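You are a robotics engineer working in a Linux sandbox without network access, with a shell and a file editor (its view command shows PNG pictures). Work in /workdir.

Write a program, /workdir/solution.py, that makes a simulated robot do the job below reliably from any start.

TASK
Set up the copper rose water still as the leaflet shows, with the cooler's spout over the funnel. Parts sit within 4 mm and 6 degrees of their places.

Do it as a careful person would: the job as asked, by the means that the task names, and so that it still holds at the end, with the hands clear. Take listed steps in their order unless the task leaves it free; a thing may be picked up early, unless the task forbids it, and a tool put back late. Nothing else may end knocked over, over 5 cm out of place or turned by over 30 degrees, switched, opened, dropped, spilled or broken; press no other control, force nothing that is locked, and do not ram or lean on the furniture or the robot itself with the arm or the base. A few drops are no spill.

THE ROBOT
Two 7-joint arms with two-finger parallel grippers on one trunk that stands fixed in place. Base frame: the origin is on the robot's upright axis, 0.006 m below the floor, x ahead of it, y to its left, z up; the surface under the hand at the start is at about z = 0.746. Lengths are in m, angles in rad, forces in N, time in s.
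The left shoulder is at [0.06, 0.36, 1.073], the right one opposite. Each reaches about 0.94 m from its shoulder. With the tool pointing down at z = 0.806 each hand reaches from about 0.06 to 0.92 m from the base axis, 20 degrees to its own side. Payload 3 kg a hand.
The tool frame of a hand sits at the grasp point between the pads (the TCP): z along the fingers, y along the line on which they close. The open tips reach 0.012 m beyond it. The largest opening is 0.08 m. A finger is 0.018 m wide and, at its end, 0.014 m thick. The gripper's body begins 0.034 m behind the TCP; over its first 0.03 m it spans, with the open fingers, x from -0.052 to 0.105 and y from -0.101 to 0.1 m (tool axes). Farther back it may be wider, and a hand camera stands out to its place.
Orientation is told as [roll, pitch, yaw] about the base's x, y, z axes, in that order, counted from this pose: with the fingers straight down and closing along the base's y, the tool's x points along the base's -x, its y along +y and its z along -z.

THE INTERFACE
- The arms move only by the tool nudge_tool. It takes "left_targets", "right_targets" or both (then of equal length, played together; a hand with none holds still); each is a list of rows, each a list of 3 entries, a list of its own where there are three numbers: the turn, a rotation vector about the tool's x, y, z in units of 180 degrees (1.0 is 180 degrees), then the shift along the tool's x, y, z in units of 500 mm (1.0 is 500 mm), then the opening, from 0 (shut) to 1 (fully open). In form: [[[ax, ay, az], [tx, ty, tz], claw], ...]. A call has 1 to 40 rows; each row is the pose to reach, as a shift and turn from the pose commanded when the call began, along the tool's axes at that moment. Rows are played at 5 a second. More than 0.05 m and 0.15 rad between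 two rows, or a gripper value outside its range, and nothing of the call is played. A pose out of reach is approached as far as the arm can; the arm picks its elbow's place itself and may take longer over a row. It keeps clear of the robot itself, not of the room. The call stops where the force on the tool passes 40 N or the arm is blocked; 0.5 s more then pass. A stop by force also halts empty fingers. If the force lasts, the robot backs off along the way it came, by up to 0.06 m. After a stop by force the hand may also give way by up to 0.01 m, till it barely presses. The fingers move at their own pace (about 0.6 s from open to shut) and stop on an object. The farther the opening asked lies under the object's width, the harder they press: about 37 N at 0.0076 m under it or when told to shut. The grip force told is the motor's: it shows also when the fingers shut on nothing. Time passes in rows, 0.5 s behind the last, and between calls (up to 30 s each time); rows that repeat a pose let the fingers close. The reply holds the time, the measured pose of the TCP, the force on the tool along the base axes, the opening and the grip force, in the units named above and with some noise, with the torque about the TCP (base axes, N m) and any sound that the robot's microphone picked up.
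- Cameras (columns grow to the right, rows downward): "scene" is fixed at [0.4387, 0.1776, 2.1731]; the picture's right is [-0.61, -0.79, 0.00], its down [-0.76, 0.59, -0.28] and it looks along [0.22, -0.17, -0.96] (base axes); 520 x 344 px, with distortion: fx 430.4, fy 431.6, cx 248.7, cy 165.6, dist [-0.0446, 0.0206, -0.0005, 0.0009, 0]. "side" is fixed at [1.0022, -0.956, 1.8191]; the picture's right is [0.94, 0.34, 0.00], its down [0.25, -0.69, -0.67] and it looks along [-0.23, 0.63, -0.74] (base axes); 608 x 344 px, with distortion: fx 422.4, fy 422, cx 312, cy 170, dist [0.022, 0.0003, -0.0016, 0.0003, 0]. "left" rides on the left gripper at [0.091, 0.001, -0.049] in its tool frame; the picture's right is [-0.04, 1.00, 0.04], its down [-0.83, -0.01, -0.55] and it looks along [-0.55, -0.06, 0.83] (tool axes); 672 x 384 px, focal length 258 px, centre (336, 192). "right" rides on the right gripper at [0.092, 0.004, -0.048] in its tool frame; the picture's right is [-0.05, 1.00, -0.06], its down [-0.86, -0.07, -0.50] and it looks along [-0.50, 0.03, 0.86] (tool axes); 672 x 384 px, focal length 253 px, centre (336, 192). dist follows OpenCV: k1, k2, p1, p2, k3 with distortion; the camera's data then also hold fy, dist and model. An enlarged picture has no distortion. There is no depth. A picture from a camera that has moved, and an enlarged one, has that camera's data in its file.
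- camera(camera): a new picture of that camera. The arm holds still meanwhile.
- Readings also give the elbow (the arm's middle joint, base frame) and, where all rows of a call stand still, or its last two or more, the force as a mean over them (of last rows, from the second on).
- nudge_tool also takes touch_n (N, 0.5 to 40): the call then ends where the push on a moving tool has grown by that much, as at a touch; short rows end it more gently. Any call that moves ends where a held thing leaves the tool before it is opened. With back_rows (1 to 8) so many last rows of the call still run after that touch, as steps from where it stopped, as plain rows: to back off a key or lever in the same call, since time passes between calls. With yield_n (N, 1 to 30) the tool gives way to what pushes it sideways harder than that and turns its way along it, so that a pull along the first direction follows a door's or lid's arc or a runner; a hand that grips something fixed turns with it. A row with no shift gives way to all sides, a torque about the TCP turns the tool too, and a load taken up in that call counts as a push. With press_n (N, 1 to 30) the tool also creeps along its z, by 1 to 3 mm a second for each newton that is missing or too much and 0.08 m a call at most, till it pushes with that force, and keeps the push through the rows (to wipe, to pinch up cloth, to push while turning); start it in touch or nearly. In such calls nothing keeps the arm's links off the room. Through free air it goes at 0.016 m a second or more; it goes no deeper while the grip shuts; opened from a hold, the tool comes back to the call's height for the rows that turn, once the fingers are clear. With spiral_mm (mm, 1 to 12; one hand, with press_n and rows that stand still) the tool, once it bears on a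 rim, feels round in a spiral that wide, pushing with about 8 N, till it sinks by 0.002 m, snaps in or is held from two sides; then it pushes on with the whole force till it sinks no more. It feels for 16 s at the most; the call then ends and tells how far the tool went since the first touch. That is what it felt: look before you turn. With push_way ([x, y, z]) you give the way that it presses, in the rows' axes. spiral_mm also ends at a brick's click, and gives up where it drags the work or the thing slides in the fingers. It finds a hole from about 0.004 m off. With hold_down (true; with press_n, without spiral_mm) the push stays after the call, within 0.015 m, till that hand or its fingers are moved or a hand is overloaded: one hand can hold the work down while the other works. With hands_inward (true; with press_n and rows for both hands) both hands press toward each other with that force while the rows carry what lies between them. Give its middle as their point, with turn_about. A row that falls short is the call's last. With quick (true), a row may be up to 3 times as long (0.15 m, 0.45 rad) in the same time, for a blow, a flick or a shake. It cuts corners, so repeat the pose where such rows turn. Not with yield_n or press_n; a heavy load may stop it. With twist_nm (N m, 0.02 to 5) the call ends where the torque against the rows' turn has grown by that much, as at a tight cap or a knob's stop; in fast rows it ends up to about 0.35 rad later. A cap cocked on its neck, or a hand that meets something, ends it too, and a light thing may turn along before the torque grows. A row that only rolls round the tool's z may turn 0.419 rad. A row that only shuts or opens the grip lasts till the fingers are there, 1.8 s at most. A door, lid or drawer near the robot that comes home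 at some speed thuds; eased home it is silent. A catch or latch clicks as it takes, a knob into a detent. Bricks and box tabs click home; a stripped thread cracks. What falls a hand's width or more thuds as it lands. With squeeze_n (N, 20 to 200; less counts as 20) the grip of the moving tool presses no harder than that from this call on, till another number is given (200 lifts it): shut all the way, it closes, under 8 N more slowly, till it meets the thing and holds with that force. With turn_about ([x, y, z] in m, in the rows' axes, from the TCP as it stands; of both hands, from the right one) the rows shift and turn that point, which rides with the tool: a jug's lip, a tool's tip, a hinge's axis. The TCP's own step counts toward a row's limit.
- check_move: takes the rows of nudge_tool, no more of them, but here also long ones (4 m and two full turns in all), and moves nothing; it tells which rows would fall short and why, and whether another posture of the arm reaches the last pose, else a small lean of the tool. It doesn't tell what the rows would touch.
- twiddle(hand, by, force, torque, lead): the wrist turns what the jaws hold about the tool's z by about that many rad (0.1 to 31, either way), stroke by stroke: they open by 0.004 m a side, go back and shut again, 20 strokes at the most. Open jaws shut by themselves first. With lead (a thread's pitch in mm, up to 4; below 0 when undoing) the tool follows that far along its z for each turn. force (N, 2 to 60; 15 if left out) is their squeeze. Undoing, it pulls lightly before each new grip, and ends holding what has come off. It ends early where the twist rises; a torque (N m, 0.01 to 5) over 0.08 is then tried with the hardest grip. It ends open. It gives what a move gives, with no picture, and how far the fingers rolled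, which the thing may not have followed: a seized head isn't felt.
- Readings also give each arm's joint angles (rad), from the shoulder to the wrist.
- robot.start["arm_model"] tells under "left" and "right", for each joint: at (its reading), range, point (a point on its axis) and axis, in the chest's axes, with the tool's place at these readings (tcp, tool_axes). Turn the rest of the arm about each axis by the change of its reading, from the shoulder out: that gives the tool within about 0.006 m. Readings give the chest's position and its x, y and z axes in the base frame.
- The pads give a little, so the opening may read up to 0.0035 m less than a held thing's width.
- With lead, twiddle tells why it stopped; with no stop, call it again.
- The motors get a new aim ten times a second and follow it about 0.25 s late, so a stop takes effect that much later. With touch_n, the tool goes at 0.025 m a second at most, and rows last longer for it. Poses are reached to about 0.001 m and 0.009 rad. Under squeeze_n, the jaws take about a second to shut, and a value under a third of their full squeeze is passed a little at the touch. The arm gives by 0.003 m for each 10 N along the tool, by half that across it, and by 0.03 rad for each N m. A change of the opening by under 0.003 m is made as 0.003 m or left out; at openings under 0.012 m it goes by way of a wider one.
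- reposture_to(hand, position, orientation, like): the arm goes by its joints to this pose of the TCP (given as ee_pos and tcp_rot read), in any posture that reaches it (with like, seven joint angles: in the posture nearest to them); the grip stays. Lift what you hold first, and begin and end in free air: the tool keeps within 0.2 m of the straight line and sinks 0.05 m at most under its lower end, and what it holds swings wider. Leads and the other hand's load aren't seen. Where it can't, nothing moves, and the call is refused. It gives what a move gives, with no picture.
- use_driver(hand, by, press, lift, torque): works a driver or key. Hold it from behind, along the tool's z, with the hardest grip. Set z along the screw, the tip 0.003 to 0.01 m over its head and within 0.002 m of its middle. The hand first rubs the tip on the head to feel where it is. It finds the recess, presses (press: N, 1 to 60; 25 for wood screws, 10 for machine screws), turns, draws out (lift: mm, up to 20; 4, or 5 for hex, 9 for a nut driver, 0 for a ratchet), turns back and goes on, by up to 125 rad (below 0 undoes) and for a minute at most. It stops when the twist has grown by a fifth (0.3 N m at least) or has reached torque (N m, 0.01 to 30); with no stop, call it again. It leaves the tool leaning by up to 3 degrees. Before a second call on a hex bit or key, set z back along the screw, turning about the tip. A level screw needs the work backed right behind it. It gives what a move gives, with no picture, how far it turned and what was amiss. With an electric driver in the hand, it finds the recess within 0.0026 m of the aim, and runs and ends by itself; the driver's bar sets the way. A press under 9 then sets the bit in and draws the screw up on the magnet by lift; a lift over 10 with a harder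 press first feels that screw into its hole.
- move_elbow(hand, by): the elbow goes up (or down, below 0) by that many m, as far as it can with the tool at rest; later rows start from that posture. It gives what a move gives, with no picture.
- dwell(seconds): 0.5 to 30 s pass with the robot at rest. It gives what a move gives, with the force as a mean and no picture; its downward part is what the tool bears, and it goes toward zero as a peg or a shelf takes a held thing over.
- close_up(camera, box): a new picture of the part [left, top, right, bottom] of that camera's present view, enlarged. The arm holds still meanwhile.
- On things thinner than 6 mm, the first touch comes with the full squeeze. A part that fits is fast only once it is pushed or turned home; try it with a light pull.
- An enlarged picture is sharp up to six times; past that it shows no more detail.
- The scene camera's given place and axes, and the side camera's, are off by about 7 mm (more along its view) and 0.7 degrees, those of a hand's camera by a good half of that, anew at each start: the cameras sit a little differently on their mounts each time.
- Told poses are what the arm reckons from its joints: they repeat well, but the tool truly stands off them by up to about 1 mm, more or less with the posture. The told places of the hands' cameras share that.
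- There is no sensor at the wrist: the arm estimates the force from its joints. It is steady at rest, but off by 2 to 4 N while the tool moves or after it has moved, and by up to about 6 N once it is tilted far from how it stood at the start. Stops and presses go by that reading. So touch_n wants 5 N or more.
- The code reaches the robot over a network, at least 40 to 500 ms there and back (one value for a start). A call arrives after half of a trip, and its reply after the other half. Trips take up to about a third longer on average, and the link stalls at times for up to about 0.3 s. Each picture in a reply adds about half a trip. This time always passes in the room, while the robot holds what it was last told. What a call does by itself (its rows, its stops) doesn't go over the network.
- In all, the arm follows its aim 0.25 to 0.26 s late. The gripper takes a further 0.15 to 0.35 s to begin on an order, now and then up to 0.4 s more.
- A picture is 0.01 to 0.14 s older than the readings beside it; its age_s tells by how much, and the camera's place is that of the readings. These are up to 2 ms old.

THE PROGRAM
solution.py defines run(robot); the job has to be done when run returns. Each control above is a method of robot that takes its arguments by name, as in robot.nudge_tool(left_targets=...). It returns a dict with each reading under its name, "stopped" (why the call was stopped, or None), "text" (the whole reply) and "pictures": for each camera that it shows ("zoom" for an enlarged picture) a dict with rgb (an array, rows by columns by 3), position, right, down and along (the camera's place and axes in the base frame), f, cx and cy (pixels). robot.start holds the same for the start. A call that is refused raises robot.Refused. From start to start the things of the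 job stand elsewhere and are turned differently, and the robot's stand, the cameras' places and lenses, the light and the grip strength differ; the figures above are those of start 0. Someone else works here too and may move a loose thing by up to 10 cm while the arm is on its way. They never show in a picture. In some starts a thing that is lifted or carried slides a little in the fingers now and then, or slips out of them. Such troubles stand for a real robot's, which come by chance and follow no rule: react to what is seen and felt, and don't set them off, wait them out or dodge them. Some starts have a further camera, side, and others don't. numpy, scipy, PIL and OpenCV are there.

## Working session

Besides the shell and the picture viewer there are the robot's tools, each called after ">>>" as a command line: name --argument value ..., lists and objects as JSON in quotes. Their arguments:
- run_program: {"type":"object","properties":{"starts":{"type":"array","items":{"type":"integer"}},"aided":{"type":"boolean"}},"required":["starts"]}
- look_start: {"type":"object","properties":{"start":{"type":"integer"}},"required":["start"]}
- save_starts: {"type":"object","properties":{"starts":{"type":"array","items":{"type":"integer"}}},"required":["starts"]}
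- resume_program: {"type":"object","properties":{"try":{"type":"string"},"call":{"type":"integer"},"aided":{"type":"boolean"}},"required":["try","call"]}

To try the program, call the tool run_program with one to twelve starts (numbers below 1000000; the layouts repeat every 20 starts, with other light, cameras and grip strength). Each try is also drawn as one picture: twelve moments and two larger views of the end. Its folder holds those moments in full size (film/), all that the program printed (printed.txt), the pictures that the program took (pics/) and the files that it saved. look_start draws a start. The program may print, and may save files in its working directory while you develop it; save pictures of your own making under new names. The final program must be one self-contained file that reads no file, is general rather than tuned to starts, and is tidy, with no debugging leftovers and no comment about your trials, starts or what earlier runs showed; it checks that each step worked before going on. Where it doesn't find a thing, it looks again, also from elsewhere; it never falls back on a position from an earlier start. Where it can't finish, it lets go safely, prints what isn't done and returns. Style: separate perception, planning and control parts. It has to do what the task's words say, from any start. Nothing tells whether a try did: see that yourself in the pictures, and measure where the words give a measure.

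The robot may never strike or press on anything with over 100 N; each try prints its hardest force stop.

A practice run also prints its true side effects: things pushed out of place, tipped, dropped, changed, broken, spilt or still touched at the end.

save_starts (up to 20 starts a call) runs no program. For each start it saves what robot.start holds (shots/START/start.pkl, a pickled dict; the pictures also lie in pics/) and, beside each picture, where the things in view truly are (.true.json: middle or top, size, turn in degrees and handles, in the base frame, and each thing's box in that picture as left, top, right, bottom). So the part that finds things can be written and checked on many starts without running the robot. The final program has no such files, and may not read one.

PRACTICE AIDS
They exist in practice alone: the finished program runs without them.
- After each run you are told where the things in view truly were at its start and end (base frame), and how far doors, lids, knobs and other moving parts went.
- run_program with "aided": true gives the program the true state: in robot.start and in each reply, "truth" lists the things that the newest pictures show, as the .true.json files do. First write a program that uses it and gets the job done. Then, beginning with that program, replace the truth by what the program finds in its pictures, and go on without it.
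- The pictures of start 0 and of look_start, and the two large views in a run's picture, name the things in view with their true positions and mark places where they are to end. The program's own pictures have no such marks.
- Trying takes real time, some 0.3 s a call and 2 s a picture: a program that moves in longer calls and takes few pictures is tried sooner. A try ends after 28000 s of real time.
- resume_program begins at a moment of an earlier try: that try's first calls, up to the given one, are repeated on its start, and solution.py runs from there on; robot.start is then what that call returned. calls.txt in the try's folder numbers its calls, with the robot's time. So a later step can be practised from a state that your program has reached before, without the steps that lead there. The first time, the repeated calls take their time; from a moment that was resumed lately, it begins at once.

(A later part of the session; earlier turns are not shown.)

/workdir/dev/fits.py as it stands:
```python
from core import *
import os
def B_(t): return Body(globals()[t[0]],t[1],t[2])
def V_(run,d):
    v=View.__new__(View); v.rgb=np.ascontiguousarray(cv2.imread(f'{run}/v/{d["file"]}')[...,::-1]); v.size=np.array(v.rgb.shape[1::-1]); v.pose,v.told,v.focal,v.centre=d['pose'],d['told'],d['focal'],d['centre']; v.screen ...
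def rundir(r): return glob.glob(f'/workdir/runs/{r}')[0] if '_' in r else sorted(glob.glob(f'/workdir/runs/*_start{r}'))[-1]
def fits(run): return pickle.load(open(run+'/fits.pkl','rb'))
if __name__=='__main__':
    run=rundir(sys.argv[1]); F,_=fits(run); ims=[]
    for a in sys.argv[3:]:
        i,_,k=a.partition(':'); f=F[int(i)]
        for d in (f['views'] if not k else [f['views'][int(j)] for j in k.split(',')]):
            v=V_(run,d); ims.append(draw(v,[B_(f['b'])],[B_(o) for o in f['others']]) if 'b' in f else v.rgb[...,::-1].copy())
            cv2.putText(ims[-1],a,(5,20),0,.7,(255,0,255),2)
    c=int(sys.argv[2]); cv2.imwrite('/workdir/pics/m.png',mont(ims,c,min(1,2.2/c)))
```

>>> run_program --starts '[0,1,2,3,4,5]' --aided true

```text
start 0: the program ran to its end; ended at 151 s after 57 calls; force stops 0; side effects: sl burner is still touched; picture: runs/016_start0/film.png
truly, at the start (base frame, m): spirit burner middle [0.76, 0.174, 0.765], turned -102.0 degrees; tripod leg middle [0.642, -0.464, 0.795], turned 47.0 degrees; tripod leg middle [0.637, -0.421, 0.795], turned 1.0 degrees; tripod leg middle [0.632, -0.378, 0.795], turned 81.0 degrees; tripod ring middle [0.849, 0.186, 0.751], turned -103.0 degrees; copper boiler middle [0.648, 0.309, 0.781], turned -113.0 degrees; sieve plate middle [0.615, 0.015, 0.781], turned -78.0 degrees; copper column middle [0.735, -0.446, 0.776], turned -85.0 degrees; petal sieve middle [0.722, -0.515, 0.772], turned -88.0 degrees; copper dome middle [0.861, 0.352, 0.777], turned -122.0 degrees; wooden pillar middle [0.883, -0.361, 0.812], turned 39.0 degrees; blue phial middle [0.63, -0.048, 0.776], turned -104.0 degrees; small funnel middle [0.881, -0.428, 0.774], turned -59.0 degrees;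 copper cooler middle [0.726, -0.342, 0.782], turned -85.0 degrees; cooling coil middle [0.745, 0.322, 0.787], turned -112.0 degrees; swan neck pipe middle [0.68, 0.136, 0.798], turned 83.0 degrees
truly, at the end (base frame, m): spirit burner middle [0.744, 0.131, 0.765], turned -107.0 degrees; tripod leg middle [0.642, -0.464, 0.795], turned 47.0 degrees; tripod leg middle [0.637, -0.421, 0.795], turned 1.0 degrees; tripod leg middle [0.632, -0.378, 0.795], turned 81.0 degrees; tripod ring middle [0.849, 0.186, 0.751], turned -103.0 degrees; copper boiler middle [0.648, 0.309, 0.781], turned -113.0 degrees; sieve plate middle [0.615, 0.015, 0.781], turned -78.0 degrees; copper column middle [0.735, -0.446, 0.776], turned -85.0 degrees; petal sieve middle [0.722, -0.515, 0.772], turned -88.0 degrees; copper dome middle [0.861, 0.352, 0.777], turned -122.0 degrees; wooden pillar middle [0.883, -0.361, 0.812], turned 39.0 degrees; blue phial middle [0.63, -0.048, 0.776], turned -104.0 degrees; small funnel middle [0.881, -0.428, 0.774], turned -59.0 degrees; copper cooler middle [0.726, -0.342, 0.782], turned -85.0 degrees; cooling coil middle [0.745, 0.322, 0.787], turned -112.0 degrees; swan neck pipe middle [0.68, 0.136, 0.798], turned 83.0 degrees
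the hand met something on its way down to the burner
Not done: the hand met something on its way down to the burner

start 1: the program ran to its end; ended at 634 s after 256 calls; force stops 0; side effects: sl column is still touched; picture: runs/016_start1/film.png
truly, at the start (base frame, m): spirit burner middle [0.721, -0.474, 0.764], turned -131.0 degrees; tripod leg middle [0.622, -0.368, 0.795], turned -29.0 degrees; tripod leg middle [0.612, -0.412, 0.795], turned 137.0 degrees; tripod leg middle [0.601, -0.455, 0.795], turned 157.0 degrees; tripod ring middle [0.865, 0.096, 0.749], turned -99.0 degrees; copper boiler middle [0.896, 0.288, 0.78], turned -75.0 degrees; sieve plate middle [0.655, -0.036, 0.78], turned -88.0 degrees; copper column middle [0.643, 0.28, 0.775], turned -103.0 degrees; petal sieve middle [0.589, -0.191, 0.771], turned -96.0 degrees; copper dome middle [0.725, 0.118, 0.776], turned -97.0 degrees; wooden pillar middle [0.88, -0.419, 0.813], turned -118.0 degrees; blue phial middle [0.738, 0.227, 0.775], turned -125.0 degrees; small funnel middle [0.855, -0.484, 0.773], turned 42.0 degrees; copper cooler middle [0.694, -0.382, 0.781], turned -99.0 degrees; cooling coil middle [0.752, -0.557, 0.786], turned -89.0 degrees; swan neck pipe middle [0.626, 0.116, 0.798], turned -85.0 degrees
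truly, at the end (base frame, m): spirit burner middle [0.826, -0.061, 0.786], turned 2.0 degrees; tripod leg middle [0.876, -0.078, 0.795], turned 117.0 degrees; tripod leg middle [0.788, -0.098, 0.795], turned -127.0 degrees; tripod leg middle [0.815, -0.011, 0.795], turned 83.0 degrees; tripod ring middle [0.834, -0.065, 0.835], turned -107.0 degrees; copper boiler middle [0.826, -0.062, 0.863], turned -121.0 degrees; sieve plate middle [0.826, -0.061, 0.867], turned 96.0 degrees; copper column middle [0.824, -0.062, 0.931], turned -38.0 degrees; petal sieve middle [0.589, -0.191, 0.771], turned -96.0 degrees; copper dome middle [0.725, 0.118, 0.776], turned -97.0 degrees; wooden pillar middle [0.88, -0.419, 0.813], turned -118.0 degrees; blue phial middle [0.738, 0.227, 0.775], turned -125.0 degrees; small funnel middle [0.855, -0.484, 0.773], turned 42.0 degrees; copper cooler middle [0.694, -0.382, 0.781], turned -99.0 degrees; cooling coil middle [0.752, -0.557, 0.786], turned -89.0 degrees; swan neck pipe middle [0.626, 0.116, 0.798], turned -85.0 degrees
retry column
slid
Not done: slid

start 2: the program ran to its end; ended at 570 s after 237 calls; force stops 0; side effects: sl column is still touched; picture: runs/016_start2/film.png
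truly, at the start (base frame, m): spirit burner middle [0.729, 0.13, 0.764], turned -95.0 degrees; tripod leg middle [0.612, 0.187, 0.794], turned 4.0 degrees; tripod leg middle [0.607, 0.144, 0.794], turned -45.0 degrees; tripod leg middle [0.602, 0.101, 0.794], turned 49.0 degrees; tripod ring middle [0.866, 0.139, 0.749], turned -107.0 degrees; copper boiler middle [0.859, 0.288, 0.779], turned -77.0 degrees; sieve plate middle [0.662, 0.302, 0.779], turned -81.0 degrees; copper column middle [0.755, 0.311, 0.774], turned -90.0 degrees; petal sieve middle [0.61, -0.109, 0.77], turned -130.0 degrees; copper dome middle [0.685, -0.459, 0.775], turned -90.0 degrees; wooden pillar middle [0.638, -0.226, 0.811], turned -88.0 degrees; blue phial middle [0.736, -0.515, 0.774], turned -95.0 degrees; small funnel middle [0.606, -0.285, 0.772], turned -33.0 degrees; copper cooler middle [0.74, -0.364, 0.781], turned -78.0 degrees; cooling coil middle [0.661, 0.023, 0.785], turned -85.0 degrees; swan neck pipe middle [0.817, -0.42, 0.797], turned -86.0 degrees
truly, at the end (base frame, m): spirit burner middle [0.826, -0.046, 0.785], turned -101.0 degrees; tripod leg middle [0.796, -0.086, 0.794], turned -75.0 degrees; tripod leg middle [0.806, 0.0, 0.794], turned -136.0 degrees; tripod leg middle [0.876, -0.052, 0.794], turned -31.0 degrees; tripod ring middle [0.834, -0.048, 0.832], turned -97.0 degrees; copper boiler middle [0.827, -0.048, 0.86], turned -154.0 degrees; sieve plate middle [0.826, -0.048, 0.864], turned 63.0 degrees; copper column middle [0.818, 0.338, 0.774], turned -90.0 degrees; petal sieve middle [0.61, -0.109, 0.77], turned -130.0 degrees; copper dome middle [0.685, -0.459, 0.775], turned -90.0 degrees; wooden pillar middle [0.638, -0.226, 0.811],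 turned -88.0 degrees; blue phial middle [0.736, -0.515, 0.774], turned -95.0 degrees; small funnel middle [0.606, -0.285, 0.772], turned -33.0 degrees; copper cooler middle [0.74, -0.364, 0.781], turned -78.0 degrees; cooling coil middle [0.661, 0.023, 0.785], turned -85.0 degrees; swan neck pipe middle [0.817, -0.42, 0.797], turned -86.0 degrees
the hand met something on its way down to the column
Not done: the hand met something on its way down to the column

start 3: the program did not end by itself; ended at 132 s after 51 calls; force stops 0; side effects: none; picture: runs/016_start3/film.png
truly, at the start (base frame, m): spirit burner middle [0.723, 0.107, 0.753], turned -82.0 degrees; tripod leg middle [0.611, 0.189, 0.782], turned 72.0 degrees; tripod leg middle [0.623, 0.149, 0.782], turned -57.0 degrees; tripod leg middle [0.635, 0.109, 0.782], turned 65.0 degrees; tripod ring middle [0.896, 0.161, 0.739], turned -96.0 degrees; copper boiler middle [0.927, 0.264, 0.768], turned -131.0 degrees; sieve plate middle [0.648, 0.051, 0.768], turned -65.0 degrees; copper column middle [0.64, -0.203, 0.763], turned -130.0 degrees; petal sieve middle [0.736, 0.206, 0.759], turned -91.0 degrees; copper dome middle [0.615, 0.334, 0.764], turned -96.0 degrees; wooden pillar middle [0.839, -0.288, 0.798], turned -16.0 degrees; blue phial middle [0.781, -0.535, 0.763], turned -124.0 degrees; small funnel middle [0.82, -0.35, 0.761], turned -179.0 degrees; copper cooler middle [0.712, -0.337, 0.769], turned -97.0 degrees; cooling coil middle [0.696, -0.45, 0.774], turned -126.0 degrees; swan neck pipe middle [0.601, -0.379, 0.785], turned -92.0 degrees
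truly, at the end (base frame, m): spirit burner middle [0.723, 0.107, 0.753], turned -82.0 degrees; tripod leg middle [0.611, 0.189, 0.782], turned 72.0 degrees; tripod leg middle [0.623, 0.149, 0.782], turned -57.0 degrees; tripod leg middle [0.635, 0.109, 0.782], turned 65.0 degrees; tripod ring middle [0.896, 0.161, 0.739], turned -96.0 degrees; copper boiler middle [0.927, 0.264, 0.768], turned -131.0 degrees; sieve plate middle [0.648, 0.051, 0.768], turned -65.0 degrees; copper column middle [0.64, -0.203, 0.763], turned -130.0 degrees; petal sieve middle [0.736, 0.206, 0.759], turned -91.0 degrees; copper dome middle [0.615, 0.334, 0.764], turned -96.0 degrees; wooden pillar middle [0.839, -0.288, 0.798], turned -16.0 degrees; blue phial middle [0.781, -0.535, 0.763], turned -124.0 degrees; small funnel middle [0.82, -0.35, 0.761], turned -179.0 degrees; copper cooler middle [0.712, -0.337, 0.769], turned -97.0 degrees; cooling coil middle [0.696, -0.45, 0.774], turned -126.0 degrees; swan neck pipe middle [0.601, -0.379, 0.785], turned -92.0 degrees

start 4: the program ran to its end; ended at 237 s after 97 calls; force stops 0; side effects: sl leg2 is still touched; picture: runs/016_start4/film.png
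truly, at the start (base frame, m): spirit burner middle [0.712, 0.118, 0.758], turned -83.0 degrees; tripod leg middle [0.6, -0.315, 0.789], turned -77.0 degrees; tripod leg middle [0.588, -0.357, 0.789], turned -143.0 degrees; tripod leg middle [0.575, -0.399, 0.789], turned 126.0 degrees; tripod ring middle [0.846, 0.1, 0.744], turned -115.0 degrees; copper boiler middle [0.725, -0.325, 0.774], turned -87.0 degrees; sieve plate middle [0.64, 0.304, 0.774], turned -114.0 degrees; copper column middle [0.691, -0.567, 0.769], turned -136.0 degrees; petal sieve middle [0.664, 0.01, 0.765], turned -92.0 degrees; copper dome middle [0.734, 0.274, 0.77], turned -90.0 degrees; wooden pillar middle [0.865, -0.392, 0.806], turned 128.0 degrees; blue phial middle [0.655, -0.056, 0.769], turned -69.0 degrees; small funnel middle [0.846, -0.457, 0.767], turned 63.0 degrees; copper cooler middle [0.869, 0.295, 0.775], turned -83.0 degrees; cooling coil middle [0.744, -0.445, 0.78], turned -71.0 degrees; swan neck pipe middle [0.634, 0.146, 0.792], turned -112.0 degrees
truly, at the end (base frame, m): spirit burner middle [0.835, -0.047, 0.78], turned 160.0 degrees; tripod leg middle [0.6, -0.315, 0.789], turned -77.0 degrees; tripod leg middle [0.588, -0.357, 0.789], turned -143.0 degrees; tripod leg middle [0.885, -0.055, 0.806], turned 61.0 degrees; tripod ring middle [0.846, 0.1, 0.744], turned -115.0 degrees; copper boiler middle [0.725, -0.325, 0.774], turned -87.0 degrees; sieve plate middle [0.64, 0.304, 0.774], turned -114.0 degrees; copper column middle [0.691, -0.567, 0.769], turned -136.0 degrees; petal sieve middle [0.664, 0.01, 0.765], turned -92.0 degrees; copper dome middle [0.734, 0.274, 0.77], turned -90.0 degrees; wooden pillar middle [0.865, -0.392, 0.806], turned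 128.0 degrees; blue phial middle [0.655, -0.056, 0.769], turned -69.0 degrees; small funnel middle [0.846, -0.457, 0.767], turned 63.0 degrees; copper cooler middle [0.869, 0.295, 0.775], turned -83.0 degrees; cooling coil middle [0.744, -0.445, 0.78], turned -71.0 degrees; swan neck pipe middle [0.634, 0.146, 0.792], turned -112.0 degrees
the right hand was stopped on its way
Not done: the right hand was stopped on its way

start 5: the program did not end by itself; ended at 129 s after 51 calls; force stops 0; side effects: none; picture: runs/016_start5/film.png
truly, at the start (base frame, m): spirit burner middle [0.696, 0.177, 0.75], turned -80.0 degrees; tripod leg middle [0.623, 0.232, 0.779], turned 10.0 degrees; tripod leg middle [0.616, 0.19, 0.779], turned 150.0 degrees; tripod leg middle [0.608, 0.148, 0.779], turned -75.0 degrees; tripod ring middle [0.823, 0.184, 0.735], turned -103.0 degrees; copper boiler middle [0.847, 0.336, 0.765], turned -133.0 degrees; sieve plate middle [0.68, 0.081, 0.765], turned -69.0 degrees; copper column middle [0.611, 0.33, 0.76], turned -102.0 degrees; petal sieve middle [0.67, -0.054, 0.756], turned -83.0 degrees; copper dome middle [0.714, 0.288, 0.761], turned -103.0 degrees; wooden pillar middle [0.843, -0.31, 0.796], turned -38.0 degrees; blue phial middle [0.775, -0.502, 0.76], turned -52.0 degrees; small funnel middle [0.884, -0.362, 0.758], turned 123.0 degrees; copper cooler middle [0.723, -0.278, 0.766], turned -105.0 degrees; cooling coil middle [0.757, -0.39, 0.771], turned -120.0 degrees; swan neck pipe middle [0.62, -0.236, 0.782], turned -80.0 degrees
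truly, at the end (base frame, m): spirit burner middle [0.696, 0.177, 0.75], turned -80.0 degrees; tripod leg middle [0.623, 0.232, 0.779], turned 10.0 degrees; tripod leg middle [0.616, 0.19, 0.779], turned 150.0 degrees; tripod leg middle [0.608, 0.148, 0.779], turned -75.0 degrees; tripod ring middle [0.823, 0.184, 0.735], turned -103.0 degrees; copper boiler middle [0.847, 0.336, 0.765], turned -133.0 degrees; sieve plate middle [0.68, 0.081, 0.765], turned -69.0 degrees; copper column middle [0.611, 0.33, 0.76], turned -102.0 degrees; petal sieve middle [0.67, -0.054, 0.756], turned -83.0 degrees; copper dome middle [0.714, 0.288, 0.761], turned -103.0 degrees; wooden pillar middle [0.843, -0.31, 0.796], turned -38.0 degrees; blue phial middle [0.775, -0.502, 0.76], turned -52.0 degrees; small funnel middle [0.884, -0.362, 0.758], turned 123.0 degrees; copper cooler middle [0.723, -0.278, 0.766], turned -105.0 degrees; cooling coil middle [0.757, -0.39, 0.771], turned -120.0 degrees; swan neck pipe middle [0.62, -0.236, 0.782], turned -80.0 degrees
```

```bash
cd /workdir; cat dev/mem.out | tr '\n' ';'; echo; for s in 0 2 4; do tail -n 12 runs/016_start$s/log.txt | sed 's/ q \[[^]]*\]//' | cut -c1-170; done; sed -n '/== column/,$p' runs/016_start1/log.txt | sed 's/ q \[[^]]*\]//' | cut -c1-150 | tail -n 25; tail -n 2 runs/016_start[35]/log.txt
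cat > dev/tr.py <<'E'
from fits import *
run=rundir(sys.argv[1]); F,T=fits(run); last={}
lo,hi=(int(sys.argv[3]),int(sys.argv[4])) if len(sys.argv)>3 else (0,9999)
for n,t in T.items():
    cur=[(x['name'][-6:],x['centre'],x['tilt']) for x in (t['things'] if isinstance(t,dict) else t) if re.search(sys.argv[2],x['name'])]
    new=[c for c in cur if c not in last]; last=cur
    if new and lo<=n<=hi: print(n,*[f'{a} {np.round(np.array(b)*1e3).astype(int)} t{c}' for a,b,c in new],end=' | ')
print()
E
python dev/tr.py 0 burner; python dev/tr.py 2 column;  python dev/tr.py 1 column
```

```text
333 0.03;546 0.09;671 0.07;1553 0.37;2778 1.09;2984 0.98;2988 1.06;3741 1.95;3373 14.86;3920 13.42;3357 12.16;3364 10.86;3099 9.01;2258 7.23;2243 5.63;2241 4.60;2258 3.58;2257 2.79;1630 2.33;1638 1.81;1638 1.41;1636 1.33;1634 1.04;1638 1.11;1636 0.86;1635 0.67;1635 0.80;1639 0.62;1638 0.63;1637 0.71;1634 0.55;1638 0.43;1639 0.33;1638 0.26;975 0.20;970 0.16;969 0.12;966 0.09;332 0.07;339 0.06;
 257    find BURNER 0.68 [760.4 175.2 765.6]
 257    find PHIAL 0.74 [630.3 -46.4 776.4]
 257 stock #0 scale 0.9572 level 0.7467 missing []
 257 == burner left hold 0 cost 4.5 pitch,yaw [ -12. -170.] 
 260      mv c52 t138 l n23  [ 745.3  131.4 1029.5] [  0.   -7.2 -77.2] F [ 2.  -1.  -1.2] w 64.0 
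 263      mv c53 t143 l n23  [761.  175.7 858.2] [   0.   -11.9 -170.1] F [ 2.3  0.7 -3. ] w 64.0 
 264   fit #1 burner 1 q 0.91 d [ 0.4 -1.1 -0.3] at [760.8 174.1 765.3] tilt [ 0.2 -0.1] yaw 0.0
 265      mv c55 t148 l n14 {'touch_n': 10} [761.8 174.6 808.5] [   0.   -11.9 -170.1] F [ 2.9 -0.9 -2. ] w 64.0 
 266   fit #2 burner 2 q 0.58 d [0.1 0.  0.2] at [760.9 174.1 765.5] tilt [ 0.2 -0.1] yaw 0.0
 268      mv c57 t151 l n11 {'touch_n': 10} [762.1 174.5 780.7] [   0.2  -12.  -170.2] F [ 1.2 -0.2 -0.6] w 64.0 STOP stopped in row 8 (left hand): the force on the tool 
 268 SETBACK the hand met something on its way down to the burner
 268 end
 577   fit #51 sieve plate 2 q 0.84 d [ 0.4 -0.4  0.7] at [826.1 -48.4 864.5] tilt [-0.4 -0.1] yaw 143.5
 577   RESULT sieve plate off [ 0.2 -1.1  1. ] tilt 0.4 yaw 0.0 q 0.84
 577 == column left hold 0 cost 3.2 pitch,yaw [30. 90.] 
 579      mv c231 t554 l n17  [751.6 106.8 977.5] [  1.   29.9 -80.7] F [ 0.9 -2.2  1.3] w 74.9 
 581      mv c232 t558 l n16  [743.  232.2 977.2] [ 0.3 30.1 24.2] F [ 0.  -3.1 -2.2] w 74.9 
 583      mv c233 t562 l n16  [754.6 312.5 891.7] [-0.1 29.9 89.8] F [-0.7 -1.1  0. ] w 74.9 
 584   fit #52 column 1 q 0.76 d [-0.3  0.1  0.8] at [754.5 311.4 774.7] tilt [ 0.2 -1.6] yaw 0.0
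 586      mv c235 t566 l n13 {'touch_n': 10} [754.4 311.6 842.4] [ 0.4 28.5 90.1] F [-0.3  0.3 -1.5] w 74.9 
 587   fit #53 column 2 q 0.42 d [-0.   0.1 -0.1] at [754.5 311.4 774.6] tilt [ 0.2 -1.7] yaw 0.0
 589      mv c237 t570 l n12 {'touch_n': 10} [755.7 311.3 818.4] [-0.2 28.5 89.7] F [-0.9 -1.1  3.2] w 74.9 STOP stopped in row 8 (left hand): the force on the tool chang
 589 SETBACK the hand met something on its way down to the column
 589 end
 331      mv c87 t210 r n4 {'touch_n': 10} [ 575.9 -399.6  818.1] [  0.   31.  -96.4] F [-1.2  0.5  0.2] w 29.1 
 333      mv c88 t213 r n5  [ 575.8 -399.5  818.1] [  0.  31. -97.] F [-1.7 -0.3  1.1] w 10.8 
 336      mv c89 t216 r n10  [ 575.9 -399.8  858.2] [  0.   31.  -96.9] F [-1.5 -1.2 -0.5] w 10.5 
 337   load #11 q 0.73 d [-0.1  0.6 -0.2] rot [0.  0.1 0.1] foot [ 0.5 -0.2  0.1] tilt [-0.1 -1. ]
 341      mv c91 t221 r n18  [ 650.8 -277.7  935.3] [ 0.2 30.7  2.9] F [-0.5 -0.1 -2.4] w 10.5 
 344      mv c92 t225 r n18  [ 741.7 -130.9  935.5] [  0.1  30.2 122.8] F [ 0.6  1.  -0.2] w 10.5 
 348      mv c93 t230 r n18  [801.5 -33.2 875.2] [   0.1   30.1 -157.3] F [0.4 0.2 0.1] w 10.5 
 352      mv c95 t233 r n13  [ 862.4 -107.3  860.3] [   0.1   30.1 -157.3] F [-0.4 -0.6  1.2] w 10.5 
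 353   fit #12 board 2 q 0.87 d [ 0.1  0.  -0.5] at [ 826.3 -117.9  752.6] tilt [-0. -0.] yaw -97.1
 355      mv c97 t236 r n8  [885.1 -54.8 849.5] [   0.3   30.3 -157.3] F [-1.4 -0.9  5.3] w 10.5 
 355 SETBACK the right hand was stopped on its way
 355 end
 607      mv c233 t585 l n13 {'touch_n': 10} [644.7 280.9 843.2] [-1.1 28.9 89.6] F [ 2.5 -2.3  0.6] w 75.9 
 608      mv c234 t586 l n2  [646.  279.9 843.3] [-1.1 28.9 89.6] F [ 2.3 -2.5 -0.5] w 75.9 
 609   fit #53 column 2 q 0.78 d [-0.   0.1 -0.4] at [643.4 280.6 775.1] tilt [-0.4 -1.3] yaw -0.0
 611      mv c236 t590 l n12 {'touch_n': 10} [644.4 280.8 803.3] [-1.1 28.9 89.6] F [ 2.1 -0.2 -1.6] w 75.9 
 611      mv c237 t592 l n2  [645.9 280.4 803.2] [-1.1 28.9 89.6] F [ 0.2  0.9 -2.5] w 75.9 
 612   fit #54 column 3 q 0.77 d [ 0.  -0.  -0.2] at [643.4 280.5 774.9] tilt [-0.6 -1.1] yaw -0.0
 614      mv c239 t594 l n4 {'touch_n': 10} [644.4 280.5 803.3] [-1.1 28.9 89.6] F [ 2.5 -0.4 -2.3] w 75.9 
 614      mv c240 t596 l n2  [646.  279.7 803.6] [-1.  28.9 89.6] F [ 2.1  0.1 -0.6] w 75.9 
 616      mv c241 t598 l n5  [645.9 279.7 803.7] [-1.3 29.2 89.5] F [ 1.5  0.1 -0.5] w 57.7 
 619      mv c242 t601 l n10  [645.7 279.5 843. ] [-1.3 29.2 89.5] F [ 1.7 -0.2 -1.6] w 57.7 
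 620   load #55 q 0.79 d [ 1.3 -2.5 -0.6] rot [0.4 0.2 0. ] foot [ 2.8 -1.   1.2] tilt [-0.9 -1. ]
 626      mv c244 t607 l n18  [692.  195.6 980.2] [-0.5 29.4  4.3] F [-1.1 -0.3 -0.2] w 57.4 
 631      mv c245 t611 l n18  [757.2  81.4 982.9] [  -0.5   29.6 -114.8] F [ 0.4 -2.8 -1.5] w 57.4 
 635      mv c246 t616 l n18  [808.3  -7.1 980.9] [ -0.1  30.2 152.9] F [ 2.4 -3.6 -1.1] w 57.4 
 639      mv c248 t619 l n8  [771.8 -78.4 980.2] [ -0.5  30.4 152.7] F [ 2.4 -1.5 -1.5] w 57.4 
 640   fit #56 boiler 2 q 0.89 d [ 0.6 -0.1  0.8] at [826.4 -62.2 862.8] tilt [ 0.1 -0.1] yaw -46.7
 643      mv c250 t623 l n8  [825.6 -61.  965.9] [ -0.5  30.4 152.7] F [ 1.7 -2.5 -0.1] w 57.4 
 644   load #57 q 0.57 d [ 0.7 -0.3  0.3] rot [ 0.5 -0.9  0.3] foot [0.3 0.9 0.1] tilt [ 0.2 -1. ]
 647      mv c252 t625 l n5  [825.9 -61.5 962.4] [  0.6  31.  153.2] F [ 0.  -2.  -0.7] w 57.4 
 652      mv c253 t628 l n15 {'touch_n': 7} [825.7 -61.4 954.5] [  0.6  31.  153.2] F [ 0.1 -1.4 -1.5] w 57.4 STOP stopped in row 8 (left hand): the f
 656      mv c254 t631 l n12 {'touch_n': 14} [825.9 -62.  953.6] [  0.1  31.5 153. ] F [ 2.  -2.4 -2.3] w 57.4 STOP stopped in row 8 (left hand): the 
 661      mv c255 t633 l n7  [824.8 -61.8 966.5] [  0.9  30.6 153.9] F [ 2.5 -1.5 -3.5] w 57.4 
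 662 SETBACK slid
 662   load #58 q 0.55 d [0.5 0.  0.2] rot [-0.3 -1.2 -0.2] foot [-0.8 -0.   0. ] tilt [ 1.8 -0.1]
 662 end
==> runs/016_start3/log.txt <==
 232    find RACKED_PIPE 0.72 [ 601.5 -378.5  782.1]
 236    find BOILER 0.81 [928.7 264.  767.7]

==> runs/016_start5/log.txt <==
  85      mv c48 t125 l n17  [ 619.8   19.5 1030.7] [ 0.  -0.1 -0.2] F [-0.3  0.   0.8] w 79.9 q [ 0.7  0.4 -0.2  1.7  0.1  1.1  0.5] 
  88      mv c50 t129 l n17  [ 719.6   59.5 1029.5] [ 0.1  0.2 68.5] F [ 0.4 -0.7  0.7] w 79.9 q [ 0.7  0.6 -0.4  1.3  0.2  1.3  1.5] Traceback (most recent call last):
  File "/workdir/dev/tr.py", line 6, in <module>
    new=[c for c in cur if c not in last]; last=cur
                           ^^^^^^^^^^^^^
TypeError: unhashable type: 'list'
Traceback (most recent call last):
  File "/workdir/dev/tr.py", line 6, in <module>
    new=[c for c in cur if c not in last]; last=cur
                           ^^^^^^^^^^^^^
TypeError: unhashable type: 'list'
Traceback (most recent call last):
  File "/workdir/dev/tr.py", line 6, in <module>
    new=[c for c in cur if c not in last]; last=cur
                           ^^^^^^^^^^^^^
TypeError: unhashable type: 'list'
```

```bash
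cd /workdir && ls && wc -l src/*.py dev/*.py tools/*
```

```text
dev
pics
runs
shots
solution.py
src
start0
tools
    89 src/00_head.py
   208 src/10_solids.py
   130 src/20_kit.py
   108 src/25_robot.py
   175 src/30_fit.py
   138 src/40_search.py
    36 src/45_calib.py
   107 src/50_scene.py
   253 src/60_plan.py
    92 src/70_arm.py
   230 src/80_job.py
    77 dev/base.py
    24 dev/board.py
    31 dev/cal2.py
    16 dev/cal3.py
    42 dev/calib.py
    47 dev/core.py
    12 dev/crop.py
    27 dev/det.py
    46 dev/dims.py
    33 dev/dims2.py
    15 dev/fits.py
    15 dev/lay.py
    34 dev/plan.py
    15 dev/survey_run.py
     7 dev/t1.py
    75 dev/tail.py
     8 dev/tr.py
    23 dev/why.py
    14 dev/x.py
     4 tools/build.py
     7 tools/ed.py
    11 tools/mont.py
     5 tools/show.py
     3 tools/st.sh
  2157 total
```

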